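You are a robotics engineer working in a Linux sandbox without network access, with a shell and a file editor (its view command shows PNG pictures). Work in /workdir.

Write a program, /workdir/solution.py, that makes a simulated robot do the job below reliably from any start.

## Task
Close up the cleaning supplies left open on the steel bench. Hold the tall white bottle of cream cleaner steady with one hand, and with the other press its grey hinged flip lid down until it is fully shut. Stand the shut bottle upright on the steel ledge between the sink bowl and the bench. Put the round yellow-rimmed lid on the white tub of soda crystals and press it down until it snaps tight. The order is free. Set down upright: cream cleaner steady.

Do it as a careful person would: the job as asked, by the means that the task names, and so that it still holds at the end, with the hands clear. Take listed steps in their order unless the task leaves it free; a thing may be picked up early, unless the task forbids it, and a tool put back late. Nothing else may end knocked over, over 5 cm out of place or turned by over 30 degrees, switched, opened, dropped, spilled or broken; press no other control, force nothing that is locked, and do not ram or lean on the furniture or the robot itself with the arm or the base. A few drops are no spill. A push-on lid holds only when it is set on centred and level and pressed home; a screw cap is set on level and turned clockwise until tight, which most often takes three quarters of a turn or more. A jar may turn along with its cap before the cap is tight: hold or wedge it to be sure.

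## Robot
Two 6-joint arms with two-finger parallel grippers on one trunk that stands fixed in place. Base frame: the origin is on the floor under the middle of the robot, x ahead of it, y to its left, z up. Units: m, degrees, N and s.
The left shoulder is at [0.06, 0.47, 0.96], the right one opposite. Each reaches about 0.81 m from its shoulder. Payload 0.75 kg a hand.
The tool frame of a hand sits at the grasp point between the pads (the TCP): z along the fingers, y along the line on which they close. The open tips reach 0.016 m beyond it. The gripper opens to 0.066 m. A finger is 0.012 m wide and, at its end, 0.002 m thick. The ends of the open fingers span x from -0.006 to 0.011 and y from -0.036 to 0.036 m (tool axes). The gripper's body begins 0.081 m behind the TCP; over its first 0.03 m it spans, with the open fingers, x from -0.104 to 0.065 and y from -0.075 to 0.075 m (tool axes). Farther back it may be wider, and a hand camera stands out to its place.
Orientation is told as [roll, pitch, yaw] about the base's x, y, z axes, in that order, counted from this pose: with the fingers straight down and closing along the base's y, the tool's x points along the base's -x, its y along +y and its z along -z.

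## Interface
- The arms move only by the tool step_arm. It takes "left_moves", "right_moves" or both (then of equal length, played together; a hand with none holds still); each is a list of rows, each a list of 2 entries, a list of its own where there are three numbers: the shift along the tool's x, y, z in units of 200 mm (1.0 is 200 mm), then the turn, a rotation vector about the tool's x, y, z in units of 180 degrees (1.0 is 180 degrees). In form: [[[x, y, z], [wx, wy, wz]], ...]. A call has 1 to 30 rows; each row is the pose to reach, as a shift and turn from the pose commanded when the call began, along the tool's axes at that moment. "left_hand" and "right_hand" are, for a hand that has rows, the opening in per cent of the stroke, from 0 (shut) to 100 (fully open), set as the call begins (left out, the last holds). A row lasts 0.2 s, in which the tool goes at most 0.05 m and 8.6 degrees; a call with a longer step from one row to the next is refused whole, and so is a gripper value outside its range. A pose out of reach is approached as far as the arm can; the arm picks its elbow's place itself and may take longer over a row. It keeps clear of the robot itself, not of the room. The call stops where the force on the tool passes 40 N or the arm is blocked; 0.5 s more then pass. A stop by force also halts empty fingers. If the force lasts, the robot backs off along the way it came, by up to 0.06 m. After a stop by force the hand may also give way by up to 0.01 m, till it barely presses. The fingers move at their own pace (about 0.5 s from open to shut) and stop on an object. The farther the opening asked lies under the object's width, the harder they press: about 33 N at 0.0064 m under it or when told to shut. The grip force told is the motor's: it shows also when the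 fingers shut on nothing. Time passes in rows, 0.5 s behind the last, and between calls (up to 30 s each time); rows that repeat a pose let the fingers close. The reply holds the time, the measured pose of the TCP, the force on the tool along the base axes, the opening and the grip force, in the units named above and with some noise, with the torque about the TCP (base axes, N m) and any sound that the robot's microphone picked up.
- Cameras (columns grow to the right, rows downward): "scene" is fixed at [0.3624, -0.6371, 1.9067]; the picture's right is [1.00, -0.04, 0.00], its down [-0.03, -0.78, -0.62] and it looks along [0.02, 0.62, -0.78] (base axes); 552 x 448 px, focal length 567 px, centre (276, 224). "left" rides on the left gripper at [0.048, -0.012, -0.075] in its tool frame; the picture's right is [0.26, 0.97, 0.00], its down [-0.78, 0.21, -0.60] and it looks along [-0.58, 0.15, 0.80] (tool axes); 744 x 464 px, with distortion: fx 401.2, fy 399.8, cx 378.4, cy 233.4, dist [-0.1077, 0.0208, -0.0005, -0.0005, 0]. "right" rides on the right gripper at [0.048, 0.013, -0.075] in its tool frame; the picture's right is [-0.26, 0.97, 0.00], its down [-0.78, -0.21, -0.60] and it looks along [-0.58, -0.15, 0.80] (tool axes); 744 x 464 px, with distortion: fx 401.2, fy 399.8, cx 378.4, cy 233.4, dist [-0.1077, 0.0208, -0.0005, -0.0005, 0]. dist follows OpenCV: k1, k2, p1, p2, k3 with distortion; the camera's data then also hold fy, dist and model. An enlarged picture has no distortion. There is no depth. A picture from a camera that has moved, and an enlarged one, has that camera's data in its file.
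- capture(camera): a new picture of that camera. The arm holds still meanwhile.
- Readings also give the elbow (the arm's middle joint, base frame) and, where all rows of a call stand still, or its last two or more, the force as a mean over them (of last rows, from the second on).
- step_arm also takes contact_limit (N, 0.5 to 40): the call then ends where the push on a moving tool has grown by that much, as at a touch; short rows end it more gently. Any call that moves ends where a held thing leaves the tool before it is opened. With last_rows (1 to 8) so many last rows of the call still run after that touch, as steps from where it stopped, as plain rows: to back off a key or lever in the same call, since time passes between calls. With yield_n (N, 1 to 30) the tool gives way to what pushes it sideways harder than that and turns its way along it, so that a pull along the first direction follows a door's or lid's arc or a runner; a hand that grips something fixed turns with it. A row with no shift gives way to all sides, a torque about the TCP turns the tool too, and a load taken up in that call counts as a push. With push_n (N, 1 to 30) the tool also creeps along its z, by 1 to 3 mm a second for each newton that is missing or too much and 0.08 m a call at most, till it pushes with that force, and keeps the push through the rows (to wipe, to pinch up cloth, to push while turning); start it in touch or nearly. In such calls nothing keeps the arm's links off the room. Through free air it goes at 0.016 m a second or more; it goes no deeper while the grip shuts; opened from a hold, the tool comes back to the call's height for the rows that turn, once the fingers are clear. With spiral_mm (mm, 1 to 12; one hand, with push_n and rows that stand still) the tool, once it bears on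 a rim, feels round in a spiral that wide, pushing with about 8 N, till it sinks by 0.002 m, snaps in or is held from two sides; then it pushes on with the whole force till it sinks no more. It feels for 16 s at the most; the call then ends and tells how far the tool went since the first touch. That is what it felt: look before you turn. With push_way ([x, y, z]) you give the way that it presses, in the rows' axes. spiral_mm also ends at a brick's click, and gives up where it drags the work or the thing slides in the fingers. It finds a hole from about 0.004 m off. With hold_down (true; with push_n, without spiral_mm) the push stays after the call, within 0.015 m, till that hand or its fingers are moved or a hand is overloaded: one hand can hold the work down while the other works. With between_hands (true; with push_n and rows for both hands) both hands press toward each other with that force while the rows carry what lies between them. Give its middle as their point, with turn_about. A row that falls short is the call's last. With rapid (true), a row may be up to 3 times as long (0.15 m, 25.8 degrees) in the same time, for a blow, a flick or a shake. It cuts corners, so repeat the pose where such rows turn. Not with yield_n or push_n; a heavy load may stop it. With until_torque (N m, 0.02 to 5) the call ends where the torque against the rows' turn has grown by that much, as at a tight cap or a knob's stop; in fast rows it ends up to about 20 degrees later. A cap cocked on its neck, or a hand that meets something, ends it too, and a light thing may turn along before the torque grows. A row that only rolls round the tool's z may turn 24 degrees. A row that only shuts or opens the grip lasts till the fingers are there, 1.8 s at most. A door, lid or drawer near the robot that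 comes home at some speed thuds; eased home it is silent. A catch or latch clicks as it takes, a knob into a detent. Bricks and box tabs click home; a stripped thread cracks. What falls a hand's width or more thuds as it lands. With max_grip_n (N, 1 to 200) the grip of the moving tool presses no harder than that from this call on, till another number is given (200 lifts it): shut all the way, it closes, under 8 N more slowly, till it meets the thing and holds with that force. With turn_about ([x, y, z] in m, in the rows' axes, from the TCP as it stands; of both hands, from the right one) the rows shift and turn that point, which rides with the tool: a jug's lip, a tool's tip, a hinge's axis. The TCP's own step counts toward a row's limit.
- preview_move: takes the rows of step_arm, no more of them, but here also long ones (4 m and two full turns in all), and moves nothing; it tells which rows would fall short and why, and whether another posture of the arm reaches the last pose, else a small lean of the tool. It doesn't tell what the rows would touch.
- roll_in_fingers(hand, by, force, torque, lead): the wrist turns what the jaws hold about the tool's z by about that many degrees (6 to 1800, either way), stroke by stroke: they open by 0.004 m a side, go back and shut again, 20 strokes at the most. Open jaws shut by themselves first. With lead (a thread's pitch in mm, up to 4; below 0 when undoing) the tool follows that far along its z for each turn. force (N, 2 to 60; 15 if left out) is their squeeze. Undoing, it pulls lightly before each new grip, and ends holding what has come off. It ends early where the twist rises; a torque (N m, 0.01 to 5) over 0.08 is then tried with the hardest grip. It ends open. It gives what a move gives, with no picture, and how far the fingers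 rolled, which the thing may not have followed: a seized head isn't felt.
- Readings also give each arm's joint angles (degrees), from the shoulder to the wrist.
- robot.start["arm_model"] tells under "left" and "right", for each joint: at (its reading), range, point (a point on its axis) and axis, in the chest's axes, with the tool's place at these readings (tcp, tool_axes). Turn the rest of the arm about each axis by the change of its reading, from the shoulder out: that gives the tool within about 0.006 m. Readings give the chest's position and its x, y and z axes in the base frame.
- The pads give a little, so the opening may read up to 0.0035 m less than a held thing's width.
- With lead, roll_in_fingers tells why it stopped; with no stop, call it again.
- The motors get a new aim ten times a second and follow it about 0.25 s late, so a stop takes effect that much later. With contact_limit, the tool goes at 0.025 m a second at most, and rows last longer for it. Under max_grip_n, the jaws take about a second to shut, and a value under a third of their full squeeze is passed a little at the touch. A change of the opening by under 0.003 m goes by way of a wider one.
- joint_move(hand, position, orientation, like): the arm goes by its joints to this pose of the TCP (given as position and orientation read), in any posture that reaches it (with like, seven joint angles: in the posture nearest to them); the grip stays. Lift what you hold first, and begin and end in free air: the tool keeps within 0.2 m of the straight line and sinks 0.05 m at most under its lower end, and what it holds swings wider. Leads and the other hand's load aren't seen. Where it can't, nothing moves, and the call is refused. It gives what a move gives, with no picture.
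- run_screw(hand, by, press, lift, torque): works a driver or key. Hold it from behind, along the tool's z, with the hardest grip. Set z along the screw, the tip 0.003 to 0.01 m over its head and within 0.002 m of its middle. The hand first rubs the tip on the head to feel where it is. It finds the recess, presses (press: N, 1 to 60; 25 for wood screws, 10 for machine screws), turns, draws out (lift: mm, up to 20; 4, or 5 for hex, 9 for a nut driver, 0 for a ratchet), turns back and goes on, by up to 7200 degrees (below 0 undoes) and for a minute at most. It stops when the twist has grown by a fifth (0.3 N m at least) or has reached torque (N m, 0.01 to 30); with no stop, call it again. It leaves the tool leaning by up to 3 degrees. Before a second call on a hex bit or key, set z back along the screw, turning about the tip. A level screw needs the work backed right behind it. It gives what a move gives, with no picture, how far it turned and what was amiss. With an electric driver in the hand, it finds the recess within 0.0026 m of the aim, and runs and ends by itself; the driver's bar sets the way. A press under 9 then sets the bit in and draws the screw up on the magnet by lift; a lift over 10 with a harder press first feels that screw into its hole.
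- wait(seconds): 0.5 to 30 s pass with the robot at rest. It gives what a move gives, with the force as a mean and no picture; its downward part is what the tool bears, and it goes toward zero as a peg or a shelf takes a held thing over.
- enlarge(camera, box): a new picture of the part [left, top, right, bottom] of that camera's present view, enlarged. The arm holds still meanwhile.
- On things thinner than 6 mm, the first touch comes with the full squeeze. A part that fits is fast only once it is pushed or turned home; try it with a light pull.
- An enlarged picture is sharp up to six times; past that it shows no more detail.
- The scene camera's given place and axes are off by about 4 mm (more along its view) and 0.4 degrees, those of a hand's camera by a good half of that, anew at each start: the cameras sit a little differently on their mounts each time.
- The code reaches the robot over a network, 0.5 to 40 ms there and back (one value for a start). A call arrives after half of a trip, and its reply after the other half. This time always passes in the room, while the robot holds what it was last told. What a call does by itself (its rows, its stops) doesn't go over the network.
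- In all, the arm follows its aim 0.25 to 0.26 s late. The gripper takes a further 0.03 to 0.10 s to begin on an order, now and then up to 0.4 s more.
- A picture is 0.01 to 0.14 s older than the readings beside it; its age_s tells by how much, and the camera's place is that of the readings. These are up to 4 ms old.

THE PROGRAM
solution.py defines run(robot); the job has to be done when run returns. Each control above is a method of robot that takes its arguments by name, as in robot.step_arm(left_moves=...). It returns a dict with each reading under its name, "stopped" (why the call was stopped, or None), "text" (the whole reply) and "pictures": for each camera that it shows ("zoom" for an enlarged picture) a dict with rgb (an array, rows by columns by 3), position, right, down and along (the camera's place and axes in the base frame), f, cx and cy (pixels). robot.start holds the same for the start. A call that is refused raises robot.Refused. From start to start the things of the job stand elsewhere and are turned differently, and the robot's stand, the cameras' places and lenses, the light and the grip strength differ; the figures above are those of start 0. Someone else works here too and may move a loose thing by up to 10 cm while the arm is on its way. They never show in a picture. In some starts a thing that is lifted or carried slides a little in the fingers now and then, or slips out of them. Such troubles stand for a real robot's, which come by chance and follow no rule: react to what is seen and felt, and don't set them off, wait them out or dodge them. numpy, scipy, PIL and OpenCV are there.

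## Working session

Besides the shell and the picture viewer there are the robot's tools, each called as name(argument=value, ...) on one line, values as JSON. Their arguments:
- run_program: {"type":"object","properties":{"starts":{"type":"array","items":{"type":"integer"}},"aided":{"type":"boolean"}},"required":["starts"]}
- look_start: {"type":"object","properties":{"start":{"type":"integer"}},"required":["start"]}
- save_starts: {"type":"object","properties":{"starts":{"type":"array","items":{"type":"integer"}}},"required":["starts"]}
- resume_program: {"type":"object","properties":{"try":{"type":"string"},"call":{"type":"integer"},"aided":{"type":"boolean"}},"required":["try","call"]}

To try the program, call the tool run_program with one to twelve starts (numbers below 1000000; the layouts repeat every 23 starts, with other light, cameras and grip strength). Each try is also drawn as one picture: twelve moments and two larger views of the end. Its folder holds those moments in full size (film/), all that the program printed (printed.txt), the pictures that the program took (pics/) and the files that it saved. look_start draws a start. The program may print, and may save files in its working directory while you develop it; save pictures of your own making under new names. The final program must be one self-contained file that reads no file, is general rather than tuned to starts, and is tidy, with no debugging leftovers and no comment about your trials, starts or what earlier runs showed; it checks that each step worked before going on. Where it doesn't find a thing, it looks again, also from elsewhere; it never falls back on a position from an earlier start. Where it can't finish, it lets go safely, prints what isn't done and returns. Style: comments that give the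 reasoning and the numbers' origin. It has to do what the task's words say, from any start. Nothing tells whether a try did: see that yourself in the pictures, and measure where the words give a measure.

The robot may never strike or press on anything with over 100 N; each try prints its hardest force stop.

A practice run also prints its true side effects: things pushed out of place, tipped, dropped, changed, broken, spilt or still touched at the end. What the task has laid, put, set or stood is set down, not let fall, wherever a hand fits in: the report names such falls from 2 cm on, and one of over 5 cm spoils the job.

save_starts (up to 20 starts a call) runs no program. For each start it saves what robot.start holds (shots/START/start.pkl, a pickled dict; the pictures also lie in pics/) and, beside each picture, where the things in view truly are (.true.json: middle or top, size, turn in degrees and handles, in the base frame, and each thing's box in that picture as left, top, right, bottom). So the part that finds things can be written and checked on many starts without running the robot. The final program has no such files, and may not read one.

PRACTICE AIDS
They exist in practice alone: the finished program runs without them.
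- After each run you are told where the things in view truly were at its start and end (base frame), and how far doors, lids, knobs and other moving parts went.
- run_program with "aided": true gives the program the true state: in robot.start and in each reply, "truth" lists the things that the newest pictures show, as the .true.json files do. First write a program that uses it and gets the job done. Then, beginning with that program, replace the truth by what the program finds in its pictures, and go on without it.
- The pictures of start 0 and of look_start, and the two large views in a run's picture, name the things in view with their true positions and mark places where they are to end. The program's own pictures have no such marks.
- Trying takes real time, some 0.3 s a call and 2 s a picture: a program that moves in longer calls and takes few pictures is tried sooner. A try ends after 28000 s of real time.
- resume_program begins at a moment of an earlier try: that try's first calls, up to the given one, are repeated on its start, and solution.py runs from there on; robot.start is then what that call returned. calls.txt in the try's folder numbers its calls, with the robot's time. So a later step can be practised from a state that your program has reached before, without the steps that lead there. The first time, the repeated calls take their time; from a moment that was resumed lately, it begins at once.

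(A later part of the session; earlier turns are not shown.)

```bash
cd /workdir && cat src/i_close.py
```

```text
# ---------------------------------------------------------------- the tub's lid

# The lid is wider than the gripper opens, and flat on top. So it is slid till it juts out over the
# bench's edge and is pinched there, one finger over its rim and one under.
INSET = 0.023                                       # of its middle; the edge is rounded for 0.008 m
BITE = 0.021                                        # this deep, its skirt hooks behind the lower pad
SET_BACK = BITE + 0.006                             # laid this far off centre, the finger clears the tub


def lies_level(normal):
    """Only a lid that has dropped over the rim does. With its skirt on it, it tilts by 3 degrees or more."""
    return normal[2] > np.cos(np.radians(2))


class Watch:
    """A camera that stands still and sees the tub, and the lid at it, in enlarged pictures."""

    def __init__(self, robot, left):
        self.robot, self.left = robot, left
        self.cameras = ["scene", "left"]            # in the order in which they are tried
        self.camera = self.wide = self.tub = self.level = None
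        self.bite = 0.0                             # of the finger on the lid, when that was last seen
        self.pushed = np.zeros(3)                   # how far nudges at the lid have slid the tub

    def find_tub(self):
        for self.camera in self.cameras:
            if self.camera == "scene":
                if self.search(0.007):
                    return
            # Aimed a second time, at the tub itself, the hand's camera has all of it in view.
            elif self.aim_and_search(TUB_REGION) and self.aim_and_search(self.tub):
                return
        raise Trouble("the open tub is not to be seen")

    def aim_and_search(self, place):
        """The left camera sees best at 15 degrees over the line of the fingers."""
        stand = np.array([0.28, 0.14, 1.25])
        way = unit(place - TUB_HEIGHT / 2 * UP - stand)
        self.left.move(stand, tool_axes(bearing(way), np.arcsin(-way[2]) + np.radians(15)), speed=0.25)
        return self.search(0.1)

    def search(self, spread):
        self.wide = View(self.robot.capture(camera=self.camera)["pictures"][self.camera])
        return any(self.measure(place, spread) for _, place in spot_tubs(self.wide, TUB_REGION, 0.25, 0.0015))

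    def enlarged(self, place, reach=0.1):
        half = max(reach * self.wide.focal[0] / np.linalg.norm(place - self.wide.eye), self.wide.size[1] / 12)
        pixel = np.clip(self.wide.pixels(place - 0.025 * UP), half, self.wide.size - half)
        box = [int(x) for x in np.r_[pixel - half, pixel + half]]
        return View(self.robot.enlarge(camera=self.camera, box=box)["pictures"]["zoom"])

    def measure(self, place, spread):
        """Finds the open tub's rim near this place. It is level, which corrects the camera's tilt."""
        view = self.enlarged(place)
        score, place = spot_tubs(view, place, 0.02, 0.001)[0]
        found = fit_tub(view, place, spread)
        log("tub", round(score, 2), found)  #dbg
        if found is None or score < 0.6 or abs(found[0][2] - place[2]) > 0.06:      # other things score under 0.45
            return False
        self.tub, self.level = found[0], levelled(found[1]).T
        return True

    def sight(self, place, reach):
        """The likeliest place of the tub within reach of this one: its score, the place and the lid."""
        view = self.enlarged(place, reach + 0.08)
        view.turn(self.level, self.tub)
        lid = find_lid(view, place[2] + 0.01, UP, 0.2)
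        if lid is not None:
            if lies_level(lid[1]) and abs(lid[0][2] - place[2]) < 0.012:
                return 1.0, np.r_[lid[0][:2], place[2]], lid
            self.bite = bite_on_lid(view, *lid[:2])
            hide_lid(view, *lid[:2])
        score, place = spot_tubs(view, place, reach, 0.0003 + reach / 100, covered=True)[0]
        log("  sight", reach, round(score, 2), np.round(1000 * (place - self.tub))[:2])  #dbg
        return score, place, lid

    def lid(self):
        """The lid's label from the middle of the rim, and its normal; None if it isn't at the tub.
        Keeps track of the tub, too."""
        score, place, lid = self.sight(self.tub, 0.02)
        if score < 0.5:                             # half hidden, or moved
            elsewhere = self.sight(self.sight(self.tub, 0.13)[1], 0.02)
            if elsewhere[0] > max(0.45, score + 0.05):
                score, place, lid = elsewhere
        if score < 0.3:
            raise Trouble("the tub is no longer to be seen")
        if np.linalg.norm(place - self.tub) > 0.004:            # half hidden, it is seen to 3 mm
            self.tub = place
        log("  watch: lid", lid and (np.round(1000 * (lid[0] - self.tub), 1), np.degrees(lid[1][:2]).round(1), lid[2]))  #dbg
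        tell(self.robot, "lid", "tub")  #dbg
        return None if lid is None else (lid[0] - self.tub, lid[1])

    def lid_lies_on_tub(self):
        with contextlib.suppress(Trouble):
            seen = self.tub is not None and self.lid()
            return bool(seen) and np.linalg.norm(seen[0]) < 0.05
        return False


def see_lid(arm, height, normal=UP):
    """The lid from the hand, or None. The hand's tilt is read wrong by some degrees, which the
    lid's known normal shows: returns the corrected middle, that error and the corrected view."""
    view = arm.look()
    found = find_lid(view, height, normal)
    if found is None:
        return None
    error = levelled(found[1]) @ levelled(normal).T
    view.turn(error.T, arm.p)
    log("  lid", arm.p + error.T @ (found[0] - arm.p), np.degrees(found[1][:2]).round(1), found[2])  #dbg
    return arm.p + error.T @ (found[0] - arm.p), error, view


def survey(arm, x=0.27, y=-0.3):
    """Points the right camera down at the front of the bench, from above all that stands on it."""
    arm.move([x, y, 1.13], tool_axes(np.radians(15), np.radians(107)), speed=0.25, opening=STROKE)


def look_for_front(robot, arm):
    """The x of the bench's front edge."""
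    for y in (-0.33, -0.42):
        survey(arm, y=y)
        front = find_edge(arm.look(), y, 0.12)
        if front is not None:
            return front
    front = find_edge(View(robot.capture(camera="scene")["pictures"]["scene"]), -0.05, 0.012)
    if front is None:
        raise Trouble("the bench's edge is not to be seen")
    return front


def look_for_lid(arm, bench):
    """The lid on the bench. It shows the hand's tilt and the height of the bench, and with those
    the front edge is seen more truly."""
    for x, y in ((0.27, -0.3), (0.27, -0.22), (0.27, -0.4), (0.35, -0.32), (0.25, -0.14)):
        survey(arm, x, y)
        seen = see_lid(arm, BENCH_TOP + LABEL_OVER_SKIRT)
        if seen is not None and abs(seen[0][2] - BENCH_TOP) < 0.04:
            lid, _, view = seen
            view.eye = view.eye + (BENCH_TOP + LABEL_OVER_SKIRT - lid[2]) * UP
            bench.correct_front(find_edge(view, lid[1], 0.12))
            return lid
    raise Trouble("the tub's lid is not to be seen on the bench")


def hover_over_lid(arm, lid, normal=UP, azimuth=None, steepest=75):
    """Looks at the lid from near by, with the fingers as steep as the arm can work there. Returns
    its middle, in the hand's own readings, and axes that put both fingertips at one height."""
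    for aside in (0.0, 0.02, -0.02):
        out = heading(bearing(lid - SHOULDER[arm.side]) if azimuth is None else azimuth)
        for dip in range(steepest, 30, -10):
            axes = tool_axes(bearing(out), np.radians(dip))
            place = lid - axes @ [-0.025, aside, 0.12]
            if arm.reaches(place, axes) and arm.reaches(lid + 0.06 * out + 0.05 * UP, axes):
                break
        arm.move(place, axes, speed=0.2, opening=STROKE)
        seen = see_lid(arm, lid[2], normal)
        if seen is not None:
            before, lid = lid, seen[0]
            if np.linalg.norm(lid - before) < 0.04:
                return lid, turn(turn_of(seen[1]) @ out * out) @ axes
    raise Trouble("the tub's lid is not where it was")


def drag_lid(arm, lid, axes, shift):
    """Slides the lid with a fingertip on its top. That needs no room beside it, but the tip slips."""
    top = lid + TOP_OVER_LABEL * UP - axes @ TIP_CORNER
    arm.move(top + 0.02 * UP, axes, opening=0.0)
    arm.follow([(top - 0.007 * UP, axes)], speed=0.03)
    say(arm, "touch", round(1000 * (arm.p[2] - top[2]), 1))  #dbg
    # Aiming 5 mm under the touch keeps some 6 N on it.
    arm.follow([(arm.p - 0.005 * UP + shift, axes)], speed=0.05)
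    say(arm, "dragged")  #dbg
    arm.move(arm.p + 0.04 * UP, axes)


def shove_lid(arm, lid, axes, shift, height, opening):
    """Pushes the lid by its rim, with the fingertips at this height. Parted, they keep it on course."""
    way = unit(shift)
    reach = np.sqrt(LID_RADIUS ** 2 - (opening / 2) ** 2) + 0.005
    touch = np.r_[(lid - reach * way)[:2], height] - axes @ TIP_MIDDLE
    arm.move(touch - 0.016 * way + 0.035 * UP, axes, opening=opening)
    arm.move(touch - 0.016 * way, axes, speed=0.04)
    arm.move(touch + shift, axes, speed=0.025 + 0.2 * np.linalg.norm(shift))
    say(arm, "shoved", np.round(1000 * shift))  #dbg
    arm.move(touch + shift - 0.01 * way, axes, speed=0.05)
    arm.move(arm.p + 0.04 * UP, axes)


def way_to_edge(lid, front, tub):
    """The shift that takes the lid to the edge and past the tub, and whether the hand has room to
    push it from behind."""
    def room(shift, behind, needed):
        path = lid + np.linspace(0, 1, 12)[:, None] * shift - behind * unit(shift)
        return np.linalg.norm((path - tub)[:, :2], axis=1).min() - needed

    slants = sorted(np.linspace(-0.7, 0.7, 15), key=abs)
    shifts = [(front + INSET - lid[0]) * np.array([1, slant, 0]) for slant in slants]
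    # The gripper's rail is 0.15 m wide and passes at the height of the rim.
    rooms = [(min(room(shift, 0, LID_RADIUS + RIM_RADIUS), 0.03),
              min(room(shift, 0.045, 0.075 + RIM_RADIUS), 0.015)) for shift in shifts]
    best = int(np.argmax([min(lid_room - 0.015, hand_room) for lid_room, hand_room in rooms]))
    if min(rooms[best]) < -0.008:
        return shifts[int(np.argmax([lid_room for lid_room, _ in rooms]))], False
    return shifts[best], True


def slide_to_edge(arm, bench, tub):
    """Slides the lid till it juts out over the edge; returns where it then lies."""
    for _ in range(6):
        lid = look_for_lid(arm, bench)
        log("inset", round(1000 * (lid[0] - bench.front)))  #dbg
        tell(arm.robot, "lid", "tub", cam="right")  #dbg
        if lid[0] - bench.front < INSET + 0.006:
            return lid
        shift, from_behind = way_to_edge(lid, bench.front, tub)
        near, axes = hover_over_lid(arm, lid, azimuth=bearing(-shift) if from_behind else None)
        if np.linalg.norm((near - lid)[:2]) > 0.025:
            continue                                # it has been moved meanwhile
        if from_behind:
            shove_lid(arm, near, axes, shift, near[2] - LABEL_OVER_SKIRT / 2, 0.04)
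        else:
            drag_lid(arm, near, axes, shift * min(1, 0.06 / np.linalg.norm(shift)))
    raise Trouble("the tub's lid would not slide to the edge")


def holds_lid(arm):
    return 0.002 < arm.width < 0.015


def sight_from_side(arm, lid, ahead, axes):
    """The lid's middle as the hand sees it when about to pinch, and the error in the hand's tilt.
    In this posture the readings are off in another way, by up to 35 mm, and the camera looks to
    the left of the fingers: so the first look is taken with the hand swung to the right."""
    sighted = False
    for aside, swing in ((0.045, -0.17), (0.012, 0.0), (0.03, -0.08), (0.0, -0.1)):
        arm.move(lid - 0.095 * ahead + aside * np.cross(ahead, UP) + 0.04 * UP, turn(swing * UP) @ axes)
        seen = see_lid(arm, lid[2])
        if seen is None:
            continue
        if np.linalg.norm((seen[0] - lid)[:2]) > (0.015 if sighted else 0.06):
            break
        if sighted:
            return seen[:2]
        lid, sighted = seen[0], True
    raise Trouble("the tub's lid is not where it was")


def pinch_lid(arm, lid, bench):
    """Pinches the jutting rim. Returns the hand's axes that will hold the lid level."""
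    # The wrist needs 0.24 m of room from the shoulder's axis; the hand comes as square as that allows.
    for azimuth in np.radians([-10, -15, -20, -25, -30, -35, -40]):
        ahead = heading(azimuth)
        if np.linalg.norm((lid - 0.25 * ahead - SHOULDER[arm.side])[:2]) > 0.24:
            break
    # Sloping by 18 degrees, the hand's body stays clear of the robot's own table.
    axes = tool_axes(azimuth, np.radians(18), -np.pi / 2)
    arm.move(lid - 0.1 * ahead + 0.12 * UP, axes, speed=0.2, opening=STROKE)
    lid, error = sight_from_side(arm, lid, ahead, axes)
    pinch = lid - (LID_RADIUS - BITE) * ahead - (LABEL_OVER_SKIRT - 0.005) * UP - axes @ TIP_MIDDLE
    arm.move(pinch - (BITE + 0.023) * ahead + 0.01 * UP, error @ axes, opening=0.036)
    arm.move(pinch - (BITE + 0.013) * ahead, error @ axes, speed=0.05, within=0.002)
    if arm.follow([(pinch, error @ axes)], speed=0.03) and (pinch - arm.p) @ ahead < 0.007:
        say(arm, "at rim", np.round(1000 * (arm.p - pinch), 1))  #dbg
        arm.grip(0.0, rows=5)
        say(arm, "pinched")  #dbg
    else:                                           # the fingers have met the bench: it is nearer than it seemed
        bench.front -= 0.005
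    if not holds_lid(arm):
        arm.grip(0.036, rows=4)
        arm.move(pinch - 0.05 * ahead, speed=0.04)
        raise Trouble("the fingers missed the lid's rim")
    return error @ tool_axes(azimuth, 0.0, -np.pi / 2)


def carry_lid(arm, poses, speed):
    for _ in range(3):
        arrived = arm.follow(poses, speed)
        if not holds_lid(arm):
            raise Trouble("the lid slipped out of the fingers")
        if arrived:
            return
        poses = poses[-1:]
    raise Trouble(f"the lid met something: {arm.stopped}")


def bring_lid_over_tub(arm, watch, high):
    """Carries the lid at this height till it is over the tub, wherever that now stands."""
    level = arm.axes
    for _ in range(3):
        tub = watch.tub
        # Turned to the left, the hand reaches farther.
        for swing in np.radians(np.arange(0, 90, 10)):
            axes = turn(swing * UP) @ level
            over = np.r_[(tub - (SET_BACK + LID_RADIUS - BITE + TIP) * axes[:, 2])[:2], high]
            if bearing(axes[:, 2]) > -0.2 and arm.reaches(over + [0.04, 0.04, 0], axes):
                break
        carry_lid(arm, [(over, axes)], 0.12)
        watch.lid()
        if np.linalg.norm(watch.tub - tub) < 0.015:
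            return
    raise Trouble("the tub does not stay in one place")


def lower_lid(arm, watch):
    """Steers the pinched lid down onto the rim by what the watching camera sees."""
    level = arm.axes
    ahead = unit(level[:, 2] * [1, 1, 0])
    for clearance in (0.028, 0.016, 0.016, 0.016, None):
        seen = watch.lid()
        if seen is None:
            watch.cameras.reverse()                 # glare may hide it from this one
            raise Trouble("the held lid is not to be seen over the tub")
        offset, normal = seen
        # Held deeper, it is laid farther back, but with its middle well inside the rim.
        set_back = np.clip(watch.bite + 0.003, SET_BACK, RIM_RADIUS - 0.015)
        # It droops by some 10 degrees, and comes to rest where its skirt crosses the rim.
        height = (offset + set_back / 2 * levelled(normal) @ ahead)[2] - LABEL_OVER_SKIRT
        miss = (offset + set_back * ahead) * [1, 1, 0]
        log("  gap", round(1000 * height, 1), "miss", np.round(1000 * miss, 1), "bite", round(1000 * watch.bite, 1))  #dbg
        if clearance is None or height < 0.022 and np.linalg.norm(miss) < 0.003:
            break
        if np.linalg.norm(miss) > 0.02:             # too far to the side to sink at the same time
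            clearance = max(height, 0.035)
        carry_lid(arm, [(arm.p - miss + (clearance - height) * UP, level)], 0.04)
    if np.linalg.norm(miss) > 0.007:
        raise Trouble("the lid could not be brought over the tub")
    carry_lid(arm, [(arm.p - miss - height * UP, level)], 0.02)
    say(arm, "laid")  #dbg


def let_go_of_lid(arm):
    """The lid's near side sinks with the lower finger, which then has to pass under its skirt."""
    place, back = arm.p, -unit(arm.axes[:, 2] * [1, 1, 0])
    for opening in (0.02, 0.035, 0.05, STROKE):
        arm.grip(opening, rows=1)
    say(arm, "opened")  #dbg
    if arm.p[2] > place[2] + 0.008:                 # the finger stands on the rim: off it, then down
        arm.move(arm.p + 0.012 * back, speed=0.04)
        arm.move(np.r_[arm.p[:2], place[2] - 0.005], speed=0.04)
    arm.move(place + 0.05 * back - 0.005 * UP, speed=0.05)


def lay_lid_on_tub(arm, watch, level):
    """Lays the pinched lid on the rim, a little short of the middle; failing that, back where it was."""
    ahead = unit(level[:, 2] * [1, 1, 0])
    start, pinched = arm.pose
    # 50 mm over the rim, its drooping far side still clears it.
    high = start[2] + TUB_HEIGHT + 0.05
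    # Inward first, so that it is over the bench and not over its edge.
    way_up = [(start + 0.025 * UP, pinched), (start + 0.05 * (ahead + UP), pinched),
              (np.r_[(start + 0.075 * ahead)[:2], high], level)]
    try:
        carry_lid(arm, way_up, 0.1)
        say(arm, "lifted")  #dbg
        bring_lid_over_tub(arm, watch, high)
        lower_lid(arm, watch)
    except Trouble:
        if holds_lid(arm):
            arm.follow([(np.r_[arm.p[:2], high], arm.axes), *way_up[::-1], (start + 0.006 * ahead, pinched)], 0.08)
        raise
    finally:
        let_go_of_lid(arm)
        arm.move(np.r_[arm.p[:2], high + 0.04])


def nudge_lid(arm, place, offset, normal):
    """Off centre, the lid hangs down on the side where it juts out. Pushed from there, its skirt
    guides it round the rim; the last 7 mm only bend the arm or slide the tub along."""
    way, off = -unit(offset * [1, 1, 0] / 0.008 + normal * [1, 1, 0] / 0.1), np.linalg.norm(offset[:2])
    # Parted fingers keep it on course over a long way, but they have to face that way.
    parted = off > 0.015 and way @ unit((place - SHOULDER[arm.side]) * [1, 1, 0]) > 0.1
    # Its low side has to rise as it goes. Steeper fingers overhang and hold it down, so that it jams.
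    lid, axes = hover_over_lid(arm, place, normal, bearing(way) if parted else None, steepest=60)
    height = lid[2] - LID_RADIUS * np.arccos(normal[2]) - LABEL_OVER_SKIRT + 0.003
    shove_lid(arm, lid, axes, (off + 0.007) * way, height, 0.03 if parted else 0.0)


def press_lid(arm, place, normal):
    """Presses on the lid's middle, harder step by step up to some 35 N, till it snaps."""
    lid, axes = hover_over_lid(arm, place, normal)
    top = lid + TOP_OVER_LABEL * UP - axes @ TIP_CORNER
    arm.move(top + 0.02 * UP, axes, opening=0.0)
    for depth in (0.012, 0.02, 0.028):
        arm.follow([(top - depth * UP, axes)], speed=0.025)
        say(arm, "press")  #dbg
        if "snap" in arm.heard or arm.stopped:
            break
    arm.move(top + 0.06 * UP, axes, speed=0.08)


def seat_and_press_lid(arm, watch):
    """Nudges the laid lid till it drops over the rim, and presses it home."""
    presses, nudged_from = 0, None
    for _ in range(8):
        arm.move(*arm.home, speed=0.25)             # out of the watching camera's way
        seen = watch.lid()
        if nudged_from is not None:
            watch.pushed += watch.tub - nudged_from
        if seen is None or np.linalg.norm(seen[0]) > 0.05:
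            raise Trouble("the lid does not lie on the tub")
        offset, normal = seen
        off = np.linalg.norm(offset[:2])
        seated = lies_level(normal) and off < 0.012
        # Seated and twice pressed in full, it is home even if the snap went unheard.
        if "snap" in arm.heard and off < 0.015 or seated and presses >= 2:
            return
        # Only a skirt that hangs over the rim takes the tub along.
        slid = nudged_from is not None and np.linalg.norm(watch.tub - nudged_from) > 0.006
        if seated or not presses and (off < 0.003 or slid and off < 0.012):
            presses, nudged_from = presses + 1, None
            press_lid(arm, watch.tub + offset, normal)
        elif np.linalg.norm(watch.pushed) < 0.03:
            presses, nudged_from = 0, watch.tub
            nudge_lid(arm, watch.tub + offset, offset, normal)
        else:
            raise Trouble("more nudges at the lid would push the tub out of its place")
    raise Trouble("the lid did not snap onto the tub")
```

```bash
cd /workdir && cat src/a_head.py src/b_arm.py src/z_main.py src/x_dbg.py
```

```text
"""Closes up the cleaning supplies on the steel bench.

The bottle: the left hand holds it by the collar of its cap while a right fingertip presses the flip
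lid down till it clicks. The left hand then carries it, low over the steel, to the ledge.

The tub: the right hand slides the lid to the bench's edge, pinches it there, lays it on the rim,
nudges it till it drops into place, and presses on its middle till it snaps.

The arms are soft and their readings are off by degrees, in a way that changes with posture. So each
hand measures its target with its own camera from near by, in the posture in which it will work.
Units are metres and radians, in the base frame.
"""
import contextlib
import itertools

import cv2
import numpy as np
from scipy import ndimage
from scipy.optimize import least_squares
from scipy.spatial.transform import Rotation

UP = np.array([0.0, 0.0, 1.0])


class Trouble(Exception):
    """A step could not be done; the text says which and why."""


def unit(v):
    v = np.asarray(v, float)
    return v / np.linalg.norm(v, axis=-1, keepdims=True)


def turn(vector):
    return Rotation.from_rotvec(vector).as_matrix()


def turn_of(matrix):
    return Rotation.from_matrix(matrix).as_rotvec()


def heading(angle):
    return np.array([np.cos(angle), np.sin(angle), 0.0])


def bearing(v):
    return float(np.arctan2(v[1], v[0]))


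def wrap(angle):
    return (angle + np.pi) % (2 * np.pi) - np.pi


def levelled(normal):
    """The least turn that takes the base's z onto this normal."""
    axis = np.cross(UP, normal)
    size = np.linalg.norm(axis)
    return turn(axis / size * np.arctan2(size, normal[2])) if size > 1e-9 else np.eye(3)


# ---------------------------------------------------------------- arms

# Link lengths as robot.start["arm_model"] gives them; they reproduce the readings to 0.3 mm.
SHOULDER = {"left": np.array([0.06, 0.47, 0.96]), "right": np.array([0.06, -0.47, 0.96])}
UPPER_ARM = np.array([0.05955, 0.0, 0.3])
FOREARM = 0.3
HAND = 0.1997
FLANGE_TO_TOOL = np.array([[0.0, 0.0, 1.0], [0.0, 1.0, 0.0], [-1.0, 0.0, 0.0]])
FINGERS_DOWN = np.diag([-1.0, 1.0, -1.0])
JOINT_RANGE = np.radians([[-170, 170], [-100, 67], [5, 175], [-170, 170], [-101, 122], [-170, 170]])
TIP = 0.016                                         # fingertips beyond the TCP
TIP_MIDDLE = np.array([0.0033, 0.0, TIP])           # of the shut fingertips, in tool axes
TIP_CORNER = np.array([0.0081, 0.0, TIP])           # their lowest point when the hand slopes
STROKE = 0.066


def tool_axes(azimuth, dip, roll=0.0):
    """Fingers along the azimuth and `dip` below level; with no roll the camera is underneath."""
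    return (turn([0, 0, azimuth]) @ turn([0, dip - np.pi / 2, 0]) @ FINGERS_DOWN
            @ turn([0, 0, roll]))


def forward(side, q):
    upper = turn([0, 0, q[0]]) @ turn([0, q[1], 0])
    fore = upper @ turn([0, q[2] - np.pi / 2, 0])
    flange = fore @ turn([q[3], 0, 0]) @ turn([0, q[4], 0]) @ turn([q[5], 0, 0])
    tcp = SHOULDER[side] + upper @ UPPER_ARM + FOREARM * fore[:, 0] + HAND * flange[:, 0]
    return tcp, flange @ FLANGE_TO_TOOL


def inverse(side, p, axes, like=np.zeros(6)):
    """Elbow-up joint angles with the wrist posture nearest to `like`; None if out of reach."""
    flange = axes @ FLANGE_TO_TOOL.T
    wrist = p - HAND * flange[:, 0] - SHOULDER[side]
    span, upper = np.linalg.norm(wrist), np.linalg.norm(UPPER_ARM)
    if not 0.05 < span < upper + FOREARM:
        return None
    rise = np.arcsin(wrist[2] / span)
    at_shoulder = np.arccos((upper ** 2 + span ** 2 - FOREARM ** 2) / (2 * upper * span))
    at_wrist = np.arccos((FOREARM ** 2 + span ** 2 - upper ** 2) / (2 * FOREARM * span))
    q0 = bearing(wrist)
    q1 = np.arctan2(UPPER_ARM[2], UPPER_ARM[0]) - rise - at_shoulder
    q2 = at_wrist - rise - q1 + np.pi / 2
    m = (turn([0, 0, q0]) @ turn([0, q1 + q2 - np.pi / 2, 0])).T @ flange
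    q3, q4, q5 = np.arctan2(m[1, 0], -m[2, 0]), np.arccos(min(m[0, 0], 1)), np.arctan2(m[0, 1], m[0, 2])
    postures = (np.array([q0, q1, q2, q3, q4, q5]),
                np.array([q0, q1, q2, wrap(q3 + np.pi), -q4, wrap(q5 + np.pi)]))
    return min(postures, key=lambda q: np.abs(q - like).sum())


def joint_lag(q):
    """How far friction keeps each joint from its command, after a move in the positive sense
    (first row) and in the negative sense. Fitted to free moves, good to 0.2 degrees; the
    shoulder lags most when it lifts the stretched arm."""
    elbow = (turn([0, q[1], 0]) @ UPPER_ARM)[0]
    lifting = 0.7 + 5.0 * elbow + 1.2 * np.sin(q[1] + q[2])
    return np.radians([[0.17, 0.1 - 1.6 * elbow, 0.03, 0.17, 0.17, 0.18],
                       [-0.15, -lifting, -0.85, -0.2, -0.45, -0.18]])


def between(a, b, share):
    return a[0] + share * (b[0] - a[0]), a[1] @ turn(share * turn_of(a[1].T @ b[1]))


def gap(a, b):
    return np.linalg.norm(b[0] - a[0]), np.linalg.norm(turn_of(a[1].T @ b[1]))


class Arm:
    """One arm: its readings, the pose last commanded, and moves that allow for joint friction."""

    def __init__(self, robot, side):
        self.robot, self.side = robot, side
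        self.trim = np.zeros((2, 6))                # learnt on top of joint_lag
        self.load = np.zeros(6)                     # what a carried weight adds to it
        self.heard, self.stopped = "", None
        self.mounts = []                            # measured shifts of the camera on its mount
        self.read(robot.start)
        # Its starting pose, swung outward: there it hides nothing on the bench from the scene camera.
        outward = np.radians(40 if side == "left" else -40)
        self.home = (SHOULDER[side] + 0.24 * heading(outward) + 0.2 * UP, tool_axes(outward, np.pi / 2))
        self.calibrate(View(robot.start["pictures"][side]))
        self.anchor(robot.start)

    def read(self, reply):
        side = self.side
        self.p = np.array(reply[side + "_position"])
        turned = Rotation.from_euler("xyz", reply[side + "_orientation"], degrees=True)
        self.axes = turned.as_matrix() @ FINGERS_DOWN
        self.pose = (self.p, self.axes)
        self.force = np.array(reply[side + "_contact_force"])  #dbg
        self.width = reply[side + "_grip_width"]
        self.squeeze = reply[side + "_grip_force"]  #dbg
        self.heard += " ".join(line for line in reply["text"].splitlines() if line.startswith("heard"))
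        told = np.radians(np.delete(reply[side + "_joint angles"], 2))
        if side == "left":                          # its yaw and roll joints are mirrored
            told *= [-1, 1, 1, -1, 1, -1]
        # The pose is told more finely than the joint angles are.
        q = inverse(side, self.p, self.axes, told)
        self.q = q if q is not None and np.abs(q - told).max() < 0.01 else told

    def anchor(self, reply):
        """Rows count from the commanded pose, which is never told. So, at first and whenever the
        robot has cut a move short, command the pose of this reply."""
        self.command = self.pose
        self.lead = np.zeros(6)                     # how far the command is ahead of each joint
        position, orientation, like = (list(reply[f"{self.side}_{name}"])
                                       for name in ("position", "orientation", "joint angles"))
        with contextlib.suppress(self.robot.Refused):
            self.read(self.robot.joint_move(hand=self.side, position=position, orientation=orientation, like=like))

    def reaches(self, p, axes):
        """Whether the pose is in reach with the elbow still bent by 30 degrees."""
        q = inverse(self.side, p, axes, self.q)
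        return q is not None and q[2] > 0.72 and bool(np.all((q > JOINT_RANGE[:, 0]) & (q < JOINT_RANGE[:, 1])))

    def plan(self, poses, speed):
        """Commands, one a row, that take the tool along straight lines through these poses."""
        way = [self.pose] + list(poses)
        rows = [max(d / (0.2 * speed), a / min(0.11, 1.2 * speed), 1e-6)
                for d, a in map(gap, way[:-1], way[1:])]
        marks = np.r_[0, np.cumsum(rows)]
        count = int(np.ceil(marks[-1])) + (2 if marks[-1] > 2 else 0)
        steps = np.minimum(1, np.minimum(np.arange(1, count + 1), np.arange(count, 0, -1)) / 3)
        commands, q, lead, moved = [], self.q, self.lead.copy(), np.zeros(6)
        for mark in np.cumsum(steps) / steps.sum() * marks[-1]:
            k = min(np.searchsorted(marks, mark) - 1, len(rows) - 1)
            q_next = inverse(self.side, *between(way[k], way[k + 1], (mark - marks[k]) / rows[k]), q)
            if q_next is None:
                raise Trouble(f"the {self.side} arm cannot reach {np.round(way[k + 1][0], 3)}")
            change = wrap(q_next - q)
            moved = np.where(moved * change > 0, moved + change, change)
            q = q_next
            lag = joint_lag(q) + self.trim + self.load
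            lead = np.where(moved > 4e-4, lag[0], np.where(moved < -4e-4, lag[1], lead))
            commands.append(forward(self.side, q + lead))
        return commands, q, lead, moved

    def send(self, commands, opening=None, **options):
        """Plays commanded poses. Returns False if the robot stopped the move."""
        poses = []
        for pose in commands:
            last = poses[-1] if poses else self.command
            d, a = gap(last, pose)
            parts = int(max(d / 0.048, a / 0.145)) + 1
            poses += [between(last, pose, (k + 1) / parts) for k in range(parts)]
        if opening is not None:
            options[self.side + "_hand"] = float(np.clip(100 * opening / STROKE, 0, 100))
        calls = (len(poses) + 29) // 30
        for call in range(calls):
            part = poses[call * len(poses) // calls:(call + 1) * len(poses) // calls]
            p, axes = self.command
            options[self.side + "_moves"] = [[(axes.T @ (to - p) / 0.2).tolist(),
                                              (turn_of(axes.T @ turned) / np.pi).tolist()]
                                             for to, turned in part]
            reply = self.robot.step_arm(**options)
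            self.read(reply)
            odd = [l for l in reply["text"].splitlines() if not l.startswith(("left_", "right_", "chest", "t:", "heard", "stops so far")) and "joints allow" not in l]  #dbg
            if odd: log("!!", odd)  #dbg
            self.stopped = reply["stopped"] or ("out of reach" if "short by" in reply["text"] else None)
            if self.stopped:
                self.anchor(reply)
                return False
            self.command = part[-1]
        return True

    def follow(self, poses, speed=0.15, opening=None, learn=0.0, **options):
        """Moves through poses; `learn` is the share of the miss at the end that goes into the trim."""
        commands, q, self.lead, moved = self.plan(poses, speed)
        if not self.send(commands, opening, **options):
            return False
        miss = wrap(q - self.q)
        self.lead = self.lead + miss
        for j in np.flatnonzero(np.abs(moved) > 4e-4):
            if abs(q[4]) > 0.2 or j not in (3, 5):          # a straight wrist mixes its two rolls
                self.trim[int(moved[j] < 0), j] += learn * miss[j]
        self.trim = np.clip(self.trim, -0.012, 0.012)       # a blocked hand must not wind it up
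        return True

    def move(self, p, axes=None, speed=0.15, opening=None, within=None):
        """Goes straight to a pose in free air; with `within` (m), corrects till it is that near."""
        goal = (np.array(p, float), self.axes if axes is None else axes)
        for attempt in range(4):
            if not self.follow([goal], speed, opening, learn=0.8 if attempt else 0.4):
                raise Trouble(f"the {self.side} arm was stopped: {self.stopped}")
            if within is None or np.linalg.norm(goal[0] - self.p) < within:
                break

    def grip(self, opening, rows=2, **options):
        self.send([self.command] * rows, opening, **options)

    def relax(self):
        """Commands the pose that the hand has, so that it doesn't spring away when it lets go."""
        self.load, self.lead = np.zeros(6), joint_lag(self.q).mean(0)
        self.send([forward(self.side, self.q + self.lead)] * 2)

    def calibrate(self, view):
        if len(self.mounts) < 5 and self.width > STROKE - 0.001:
            shift = mount_shift(view, self.p, self.axes)
            if shift is not None:
                self.mounts.append(shift)

    def look(self):
        """A picture from the hand, with the camera put where it truly is from the fingers."""
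        view = View(self.robot.capture(camera=self.side)["pictures"][self.side])
        self.calibrate(view)
        if self.mounts:
            view.eye = view.eye + self.axes @ np.median(self.mounts, axis=0)
        return view


# ---------------------------------------------------------------- the job

class Bench:
    """The x of the bench's front edge and the middle of the ledge, once they have been seen."""

    def __init__(self):
        self.front = self.ledge = None
        self.corrected = False

    def correct_front(self, edge):
        # A hand tilted by 8 degrees sees the edge 45 mm off. Later sightings have the lid in the
        # way; they count only where they keep it farther from falling off.
        if edge is not None and not self.corrected and abs(edge - self.front) < 0.045:
            self.front, self.corrected = edge, True
        elif edge is not None and 0 < edge - self.front < 0.012:
            self.front = edge


class Job:
    """The steps, each of which begins by looking, so that it can be begun anew after a failure."""

    def __init__(self, robot):
        self.robot = robot
        self.left, self.right = Arm(robot, "left"), Arm(robot, "right")
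        self.watch, self.bench = Watch(robot, self.left), Bench()
        self.flip_lid_shut = False

    def persist(self, step, tries, recover=None):
        """Tries a step, and makes the hands safe after each failure. True if it worked."""
        for _ in range(tries):
            try:
                step()
                return True
            except (Trouble, self.robot.Refused, ValueError) as trouble:    # the last: a fit without data
                print(f"{step.__name__}: {trouble}")
                log(f"TROUBLE {step.__name__}: {trouble!r}")  #dbg
            if recover is not None:
                self.persist(recover, 1)
        return False

    def close_bottle(self):
        left, right, bench = self.left, self.right, self.bench
        if bench.front is None:
            bench.front = look_for_front(self.robot, right)
        if bench.ledge is None:
            bench.ledge = look_for_ledge(self.robot, left, bench.front)
        if not self.flip_lid_shut:
            shut_flip_lid(left, right, bench.front, bench.ledge)
            self.flip_lid_shut = True
        if not stand_on_ledge(left, bench.ledge):
            self.flip_lid_shut = False
            raise Trouble("the flip lid has come open again")

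    def close_tub(self):
        right, watch, bench = self.right, self.watch, self.bench
        if bench.front is None:
            bench.front = look_for_front(self.robot, right)
        right.move(*right.home, speed=0.25)
        if not watch.lid_lies_on_tub():
            watch.find_tub()
            lid = slide_to_edge(right, bench, watch.tub)
            lay_lid_on_tub(right, watch, pinch_lid(right, lid, bench))
        seat_and_press_lid(right, watch)

    def park_right(self):
        """Up and back first, since it may stand among things."""
        right = self.right
        if gap(right.pose, right.home)[0] > 0.02:
            right.move(np.r_[right.p[:2], max(right.p[2] + 0.02, 1.1)])
            right.move(right.p + 0.05 * unit((SHOULDER["right"] - right.p) * [1, 1, 0]))
        right.move(*right.home, speed=0.25, opening=STROKE)

    def park_left(self):
        self.left.move(*self.left.home, speed=0.25, opening=STROKE)

    def leave_bottle(self):
        self.persist(self.park_right, 1)
        back_off(self.left, 0.075)


def run(robot):
    job, missing = Job(robot), []
    if not job.persist(job.close_bottle, 10, job.leave_bottle):
        missing += [] if job.flip_lid_shut else ["the bottle's flip lid is not shut"]
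        missing += ["the bottle has not been stood on the ledge"]
    job.persist(job.park_left, 2)
    if not job.persist(job.close_tub, 5, job.park_right):
        missing += ["the tub is not closed"]
    job.persist(job.park_right, 2)
    job.persist(job.park_left, 2)
    print("Not done: " + "; ".join(missing) if missing else "All done.")
np.set_printoptions(precision=4,suppress=True,linewidth=200)
import pickle
D=np.radians
def log(*x):
    with open('log.txt','a') as f: print(*x,file=f)
def truth(reply): return {t['name']:t for t in reply.get('truth',[])}
def say(a,tag='',*more):
    log(tag,a.side,a.p,'c-p',np.round((a.command[0]-a.p)*1000),'F',a.force.round(),'w',a.width,'q',np.round(np.degrees(a.q)),a.stopped or '',a.heard,*more)
def tell(robot,*names,cam='scene'):
    if 'truth' not in robot.start: return
    T=truth(robot.capture(camera=cam))
    for k,t in T.items():
        if any(k.endswith(n) for n in names) and not (k.endswith('flip lid') and 'flip lid' not in names): log('      TRUE',k,{k:v for k,v in t.items() if k in('centre','tilt','now')})
```

```bash
cd /workdir && ls runs | tail -15; grep -h "bring to" runs/05[5-8]_*/log.txt; d=$(ls -d runs/058_*1126*); echo $d; sed -n 1,70p $d/log.txt | cut -c1-220
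```

```text
057_start118
057_start119
057_start120
058_start1121
058_start1122
058_start1123
058_start1124
058_start1125
058_start1126
058_start1127
058_start1128
058_start1129
058_start1130
058_start1131
058_start1132
bring to [0.4531 0.0155 1.1508] tub [ 0.512  -0.1594  0.9918]
bring to [0.3769 0.0731 1.1532] tub [ 0.3756 -0.0812  0.9906]
bring to [0.3788 0.0726 1.1597] tub [ 0.3605 -0.1059  0.9888]
bring to [0.3549 0.0812 1.1536] tub [ 0.3678 -0.0539  0.9862]
bring to [0.4273 0.0377 1.1236] tub [ 0.4067 -0.0904  1.0046]
bring to [0.4149 0.048  1.122 ] tub [ 0.4067 -0.0904  1.0045]
bring to [0.4669 0.0026 1.1755] tub [ 0.4527 -0.1235  0.9939]
bring to [0.3799 0.0698 1.1616] tub [ 0.4197 -0.1237  0.9969]
bring to [0.4506 0.0161 1.1633] tub [ 0.4628 -0.1103  1.0007]
bring to [0.3874 0.0638 1.1537] tub [ 0.3671 -0.0651  1.0037]
bring to [0.3776 0.073  1.1594] tub [ 0.3562 -0.0883  0.9923]
bring to [0.4527 0.0152 1.1518] tub [ 0.5191 -0.1459  0.9888]
bring to [0.442  0.03   1.1701] tub [ 0.3732 -0.1447  0.9917]
bring to [0.4477 0.0231 1.1601] tub [ 0.389  -0.1082  0.998 ]
bring to [ 0.4906 -0.0206  1.147 ] tub [ 0.3896 -0.1315  0.9898]
bring to [0.3758 0.0692 1.1534] tub [ 0.3752 -0.0642  0.9917]
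bring to [0.4406 0.0295 1.1704] tub [ 0.3686 -0.1513  1.0042]
bring to [0.4512 0.0194 1.1584] tub [ 0.3841 -0.1094  1.0025]
bring to [ 0.5208 -0.049   1.1469] tub [ 0.4024 -0.102   0.9783]
bring to [0.3761 0.0703 1.1527] tub [ 0.3742 -0.0604  1.0017]
runs/058_start1126
edges [0.276] [0.4368]
ledge [0.631  0.2008 0.88  ]
  spot 1.67 [ 0.6183 -0.0326  1.1221]
  spot 1.46 [ 0.7175 -0.1082  1.0983]
  spot 0.92 [0.537  0.0293 1.1416]
  match 4.11
search -52 [0.5425 0.0236 1.1445]
  spot 1.7 [ 0.5569 -0.0274  1.1313]
  spot 1.59 [0.5324 0.0078 1.1455]
  spot 1.26 [ 0.5897 -0.067   1.119 ]
  spot 1.14 [ 0.6287 -0.113   1.1044]
  match 4.21
  collar left [0.5308 0.011  1.1469] in tool [-28.8 -18.3 169.6]
tub 0.69 None
tub 0.37 None
tub 0.39 None
tub 0.65 (array([ 0.4023, -0.1029,  0.9778]), array([-0.0062, -0.0544,  0.9985]))
tub 0.66 (array([ 0.4024, -0.102 ,  0.9783]), array([-0.0026, -0.0537,  0.9986]))
bring to [ 0.5208 -0.049   1.1469] tub [ 0.4024 -0.102   0.9783]
  match 4.5
  collar left [0.5358 0.0143 1.1506] in tool [-29.4   5.5 166.7]
  match 4.63
  collar left [0.5341 0.0089 1.1531] in tool [-1.9 -5.7 62.9]
  match 4.65
  collar left [0.5335 0.0091 1.1524] in tool [  0.1 -16.9  62.5]
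  spot 1.6 [ 0.5502 -0.0032  1.1536]
  spot 1.22 [ 0.5833 -0.0373  1.1555]
  spot 1.21 [ 0.5655 -0.019   1.1531]
  spot 1.2 [ 0.6334 -0.0481  1.1569]
  match 4.27
  collar left [0.5345 0.0085 1.1546] in tool [-0.3  0.1 21.8]
grip left [0.5309 0.0128 1.1579] c-p [ 1.  1. 10.] F [-16.  16.  -3.] w 0.0331 q [-44.  22.  66.   0.  22.   0.]  
carry left [0.5317 0.0128 1.1723] c-p [-1.  3. 28.] F [-20.  17. -17.] w 0.0328 q [-44.  23.  62.  -1.  25.   1.]   14
carry left [ 0.5247 -0.0159  1.1758] c-p [-4.  1. 26.] F [-20.  23. -19.] w 0.0328 q [-46.  26.  56.   0.  27.  -0.]   18
carry left [ 0.5175 -0.0445  1.1725] c-p [-4.  1. 29.] F [-20.  24. -17.] w 0.0328 q [-48.  31.  48.   0.  31.   0.]   15
down left [ 0.5161 -0.0447  1.1582] c-p [-8.  8. 39.] F [ 22. -23.   7.] w 0.0328 q [-49.  30.  55.   1.  24.  -0.]   1.1459000000000001
  match 4.37
  collar left [ 0.5156 -0.0512  1.1476] in tool [-27.5  -5.5 165.6]
  spot 1.41 [ 0.5428 -0.0392  1.1806]
  spot 1.19 [ 0.5755 -0.0036  1.175 ]
  spot 0.92 [0.6535 0.0932 1.1649]
  spot 0.83 [0.6198 0.0328 1.1696]
  match 3.83
  collar right [ 0.5179 -0.0658  1.1841] in tool [-55.8 -11.1 139.5]
  match 4.6
  collar right [ 0.5147 -0.0632  1.18  ] in tool [ 4.9  4.5 62.6]
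  match 3.86
  collar right [ 0.4885 -0.0826  1.1863] in tool [11.7  1.  31. ]
  match 4.46
  collar right [ 0.5169 -0.0639  1.1807] in tool [-7.6  2.4 93.1]
  spot 1.73 [ 0.5238 -0.0676  1.1496]
  spot 1.4 [ 0.5424 -0.0878  1.1451]
  spot 1.27 [ 0.5611 -0.1146  1.1465]
  spot 1.21 [ 0.5834 -0.1456  1.1434]
  match 4.25
  collar left [ 0.516  -0.0563  1.1519] in tool [-2.7 -4.  64. ]
  spot 1.68 [ 0.5246 -0.068   1.1519]
  spot 1.32 [ 0.5407 -0.0905  1.1483]
  spot 1.23 [ 0.5774 -0.1507  1.1386]
  spot 1.22 [ 0.5581 -0.1179  1.146 ]
  match 3.28
  collar left [ 0.5152 -0.0528  1.1519] in tool [ -3.  -12.3  59.7]
  match 4.56
  collar left [ 0.515  -0.0563  1.1525] in tool [-3.2  8.2 62.5]
hinge -45.0 open 50.0 1.4 dip 24.0
  spot 1.51 [ 0.5309 -0.0697  1.1553]
  spot 1.24 [ 0.5587 -0.0898  1.1541]
  spot 1.22 [ 0.5682 -0.1194  1.1544]
  spot 1.16 [ 0.5879 -0.1455  1.1528]
  match 3.82
```

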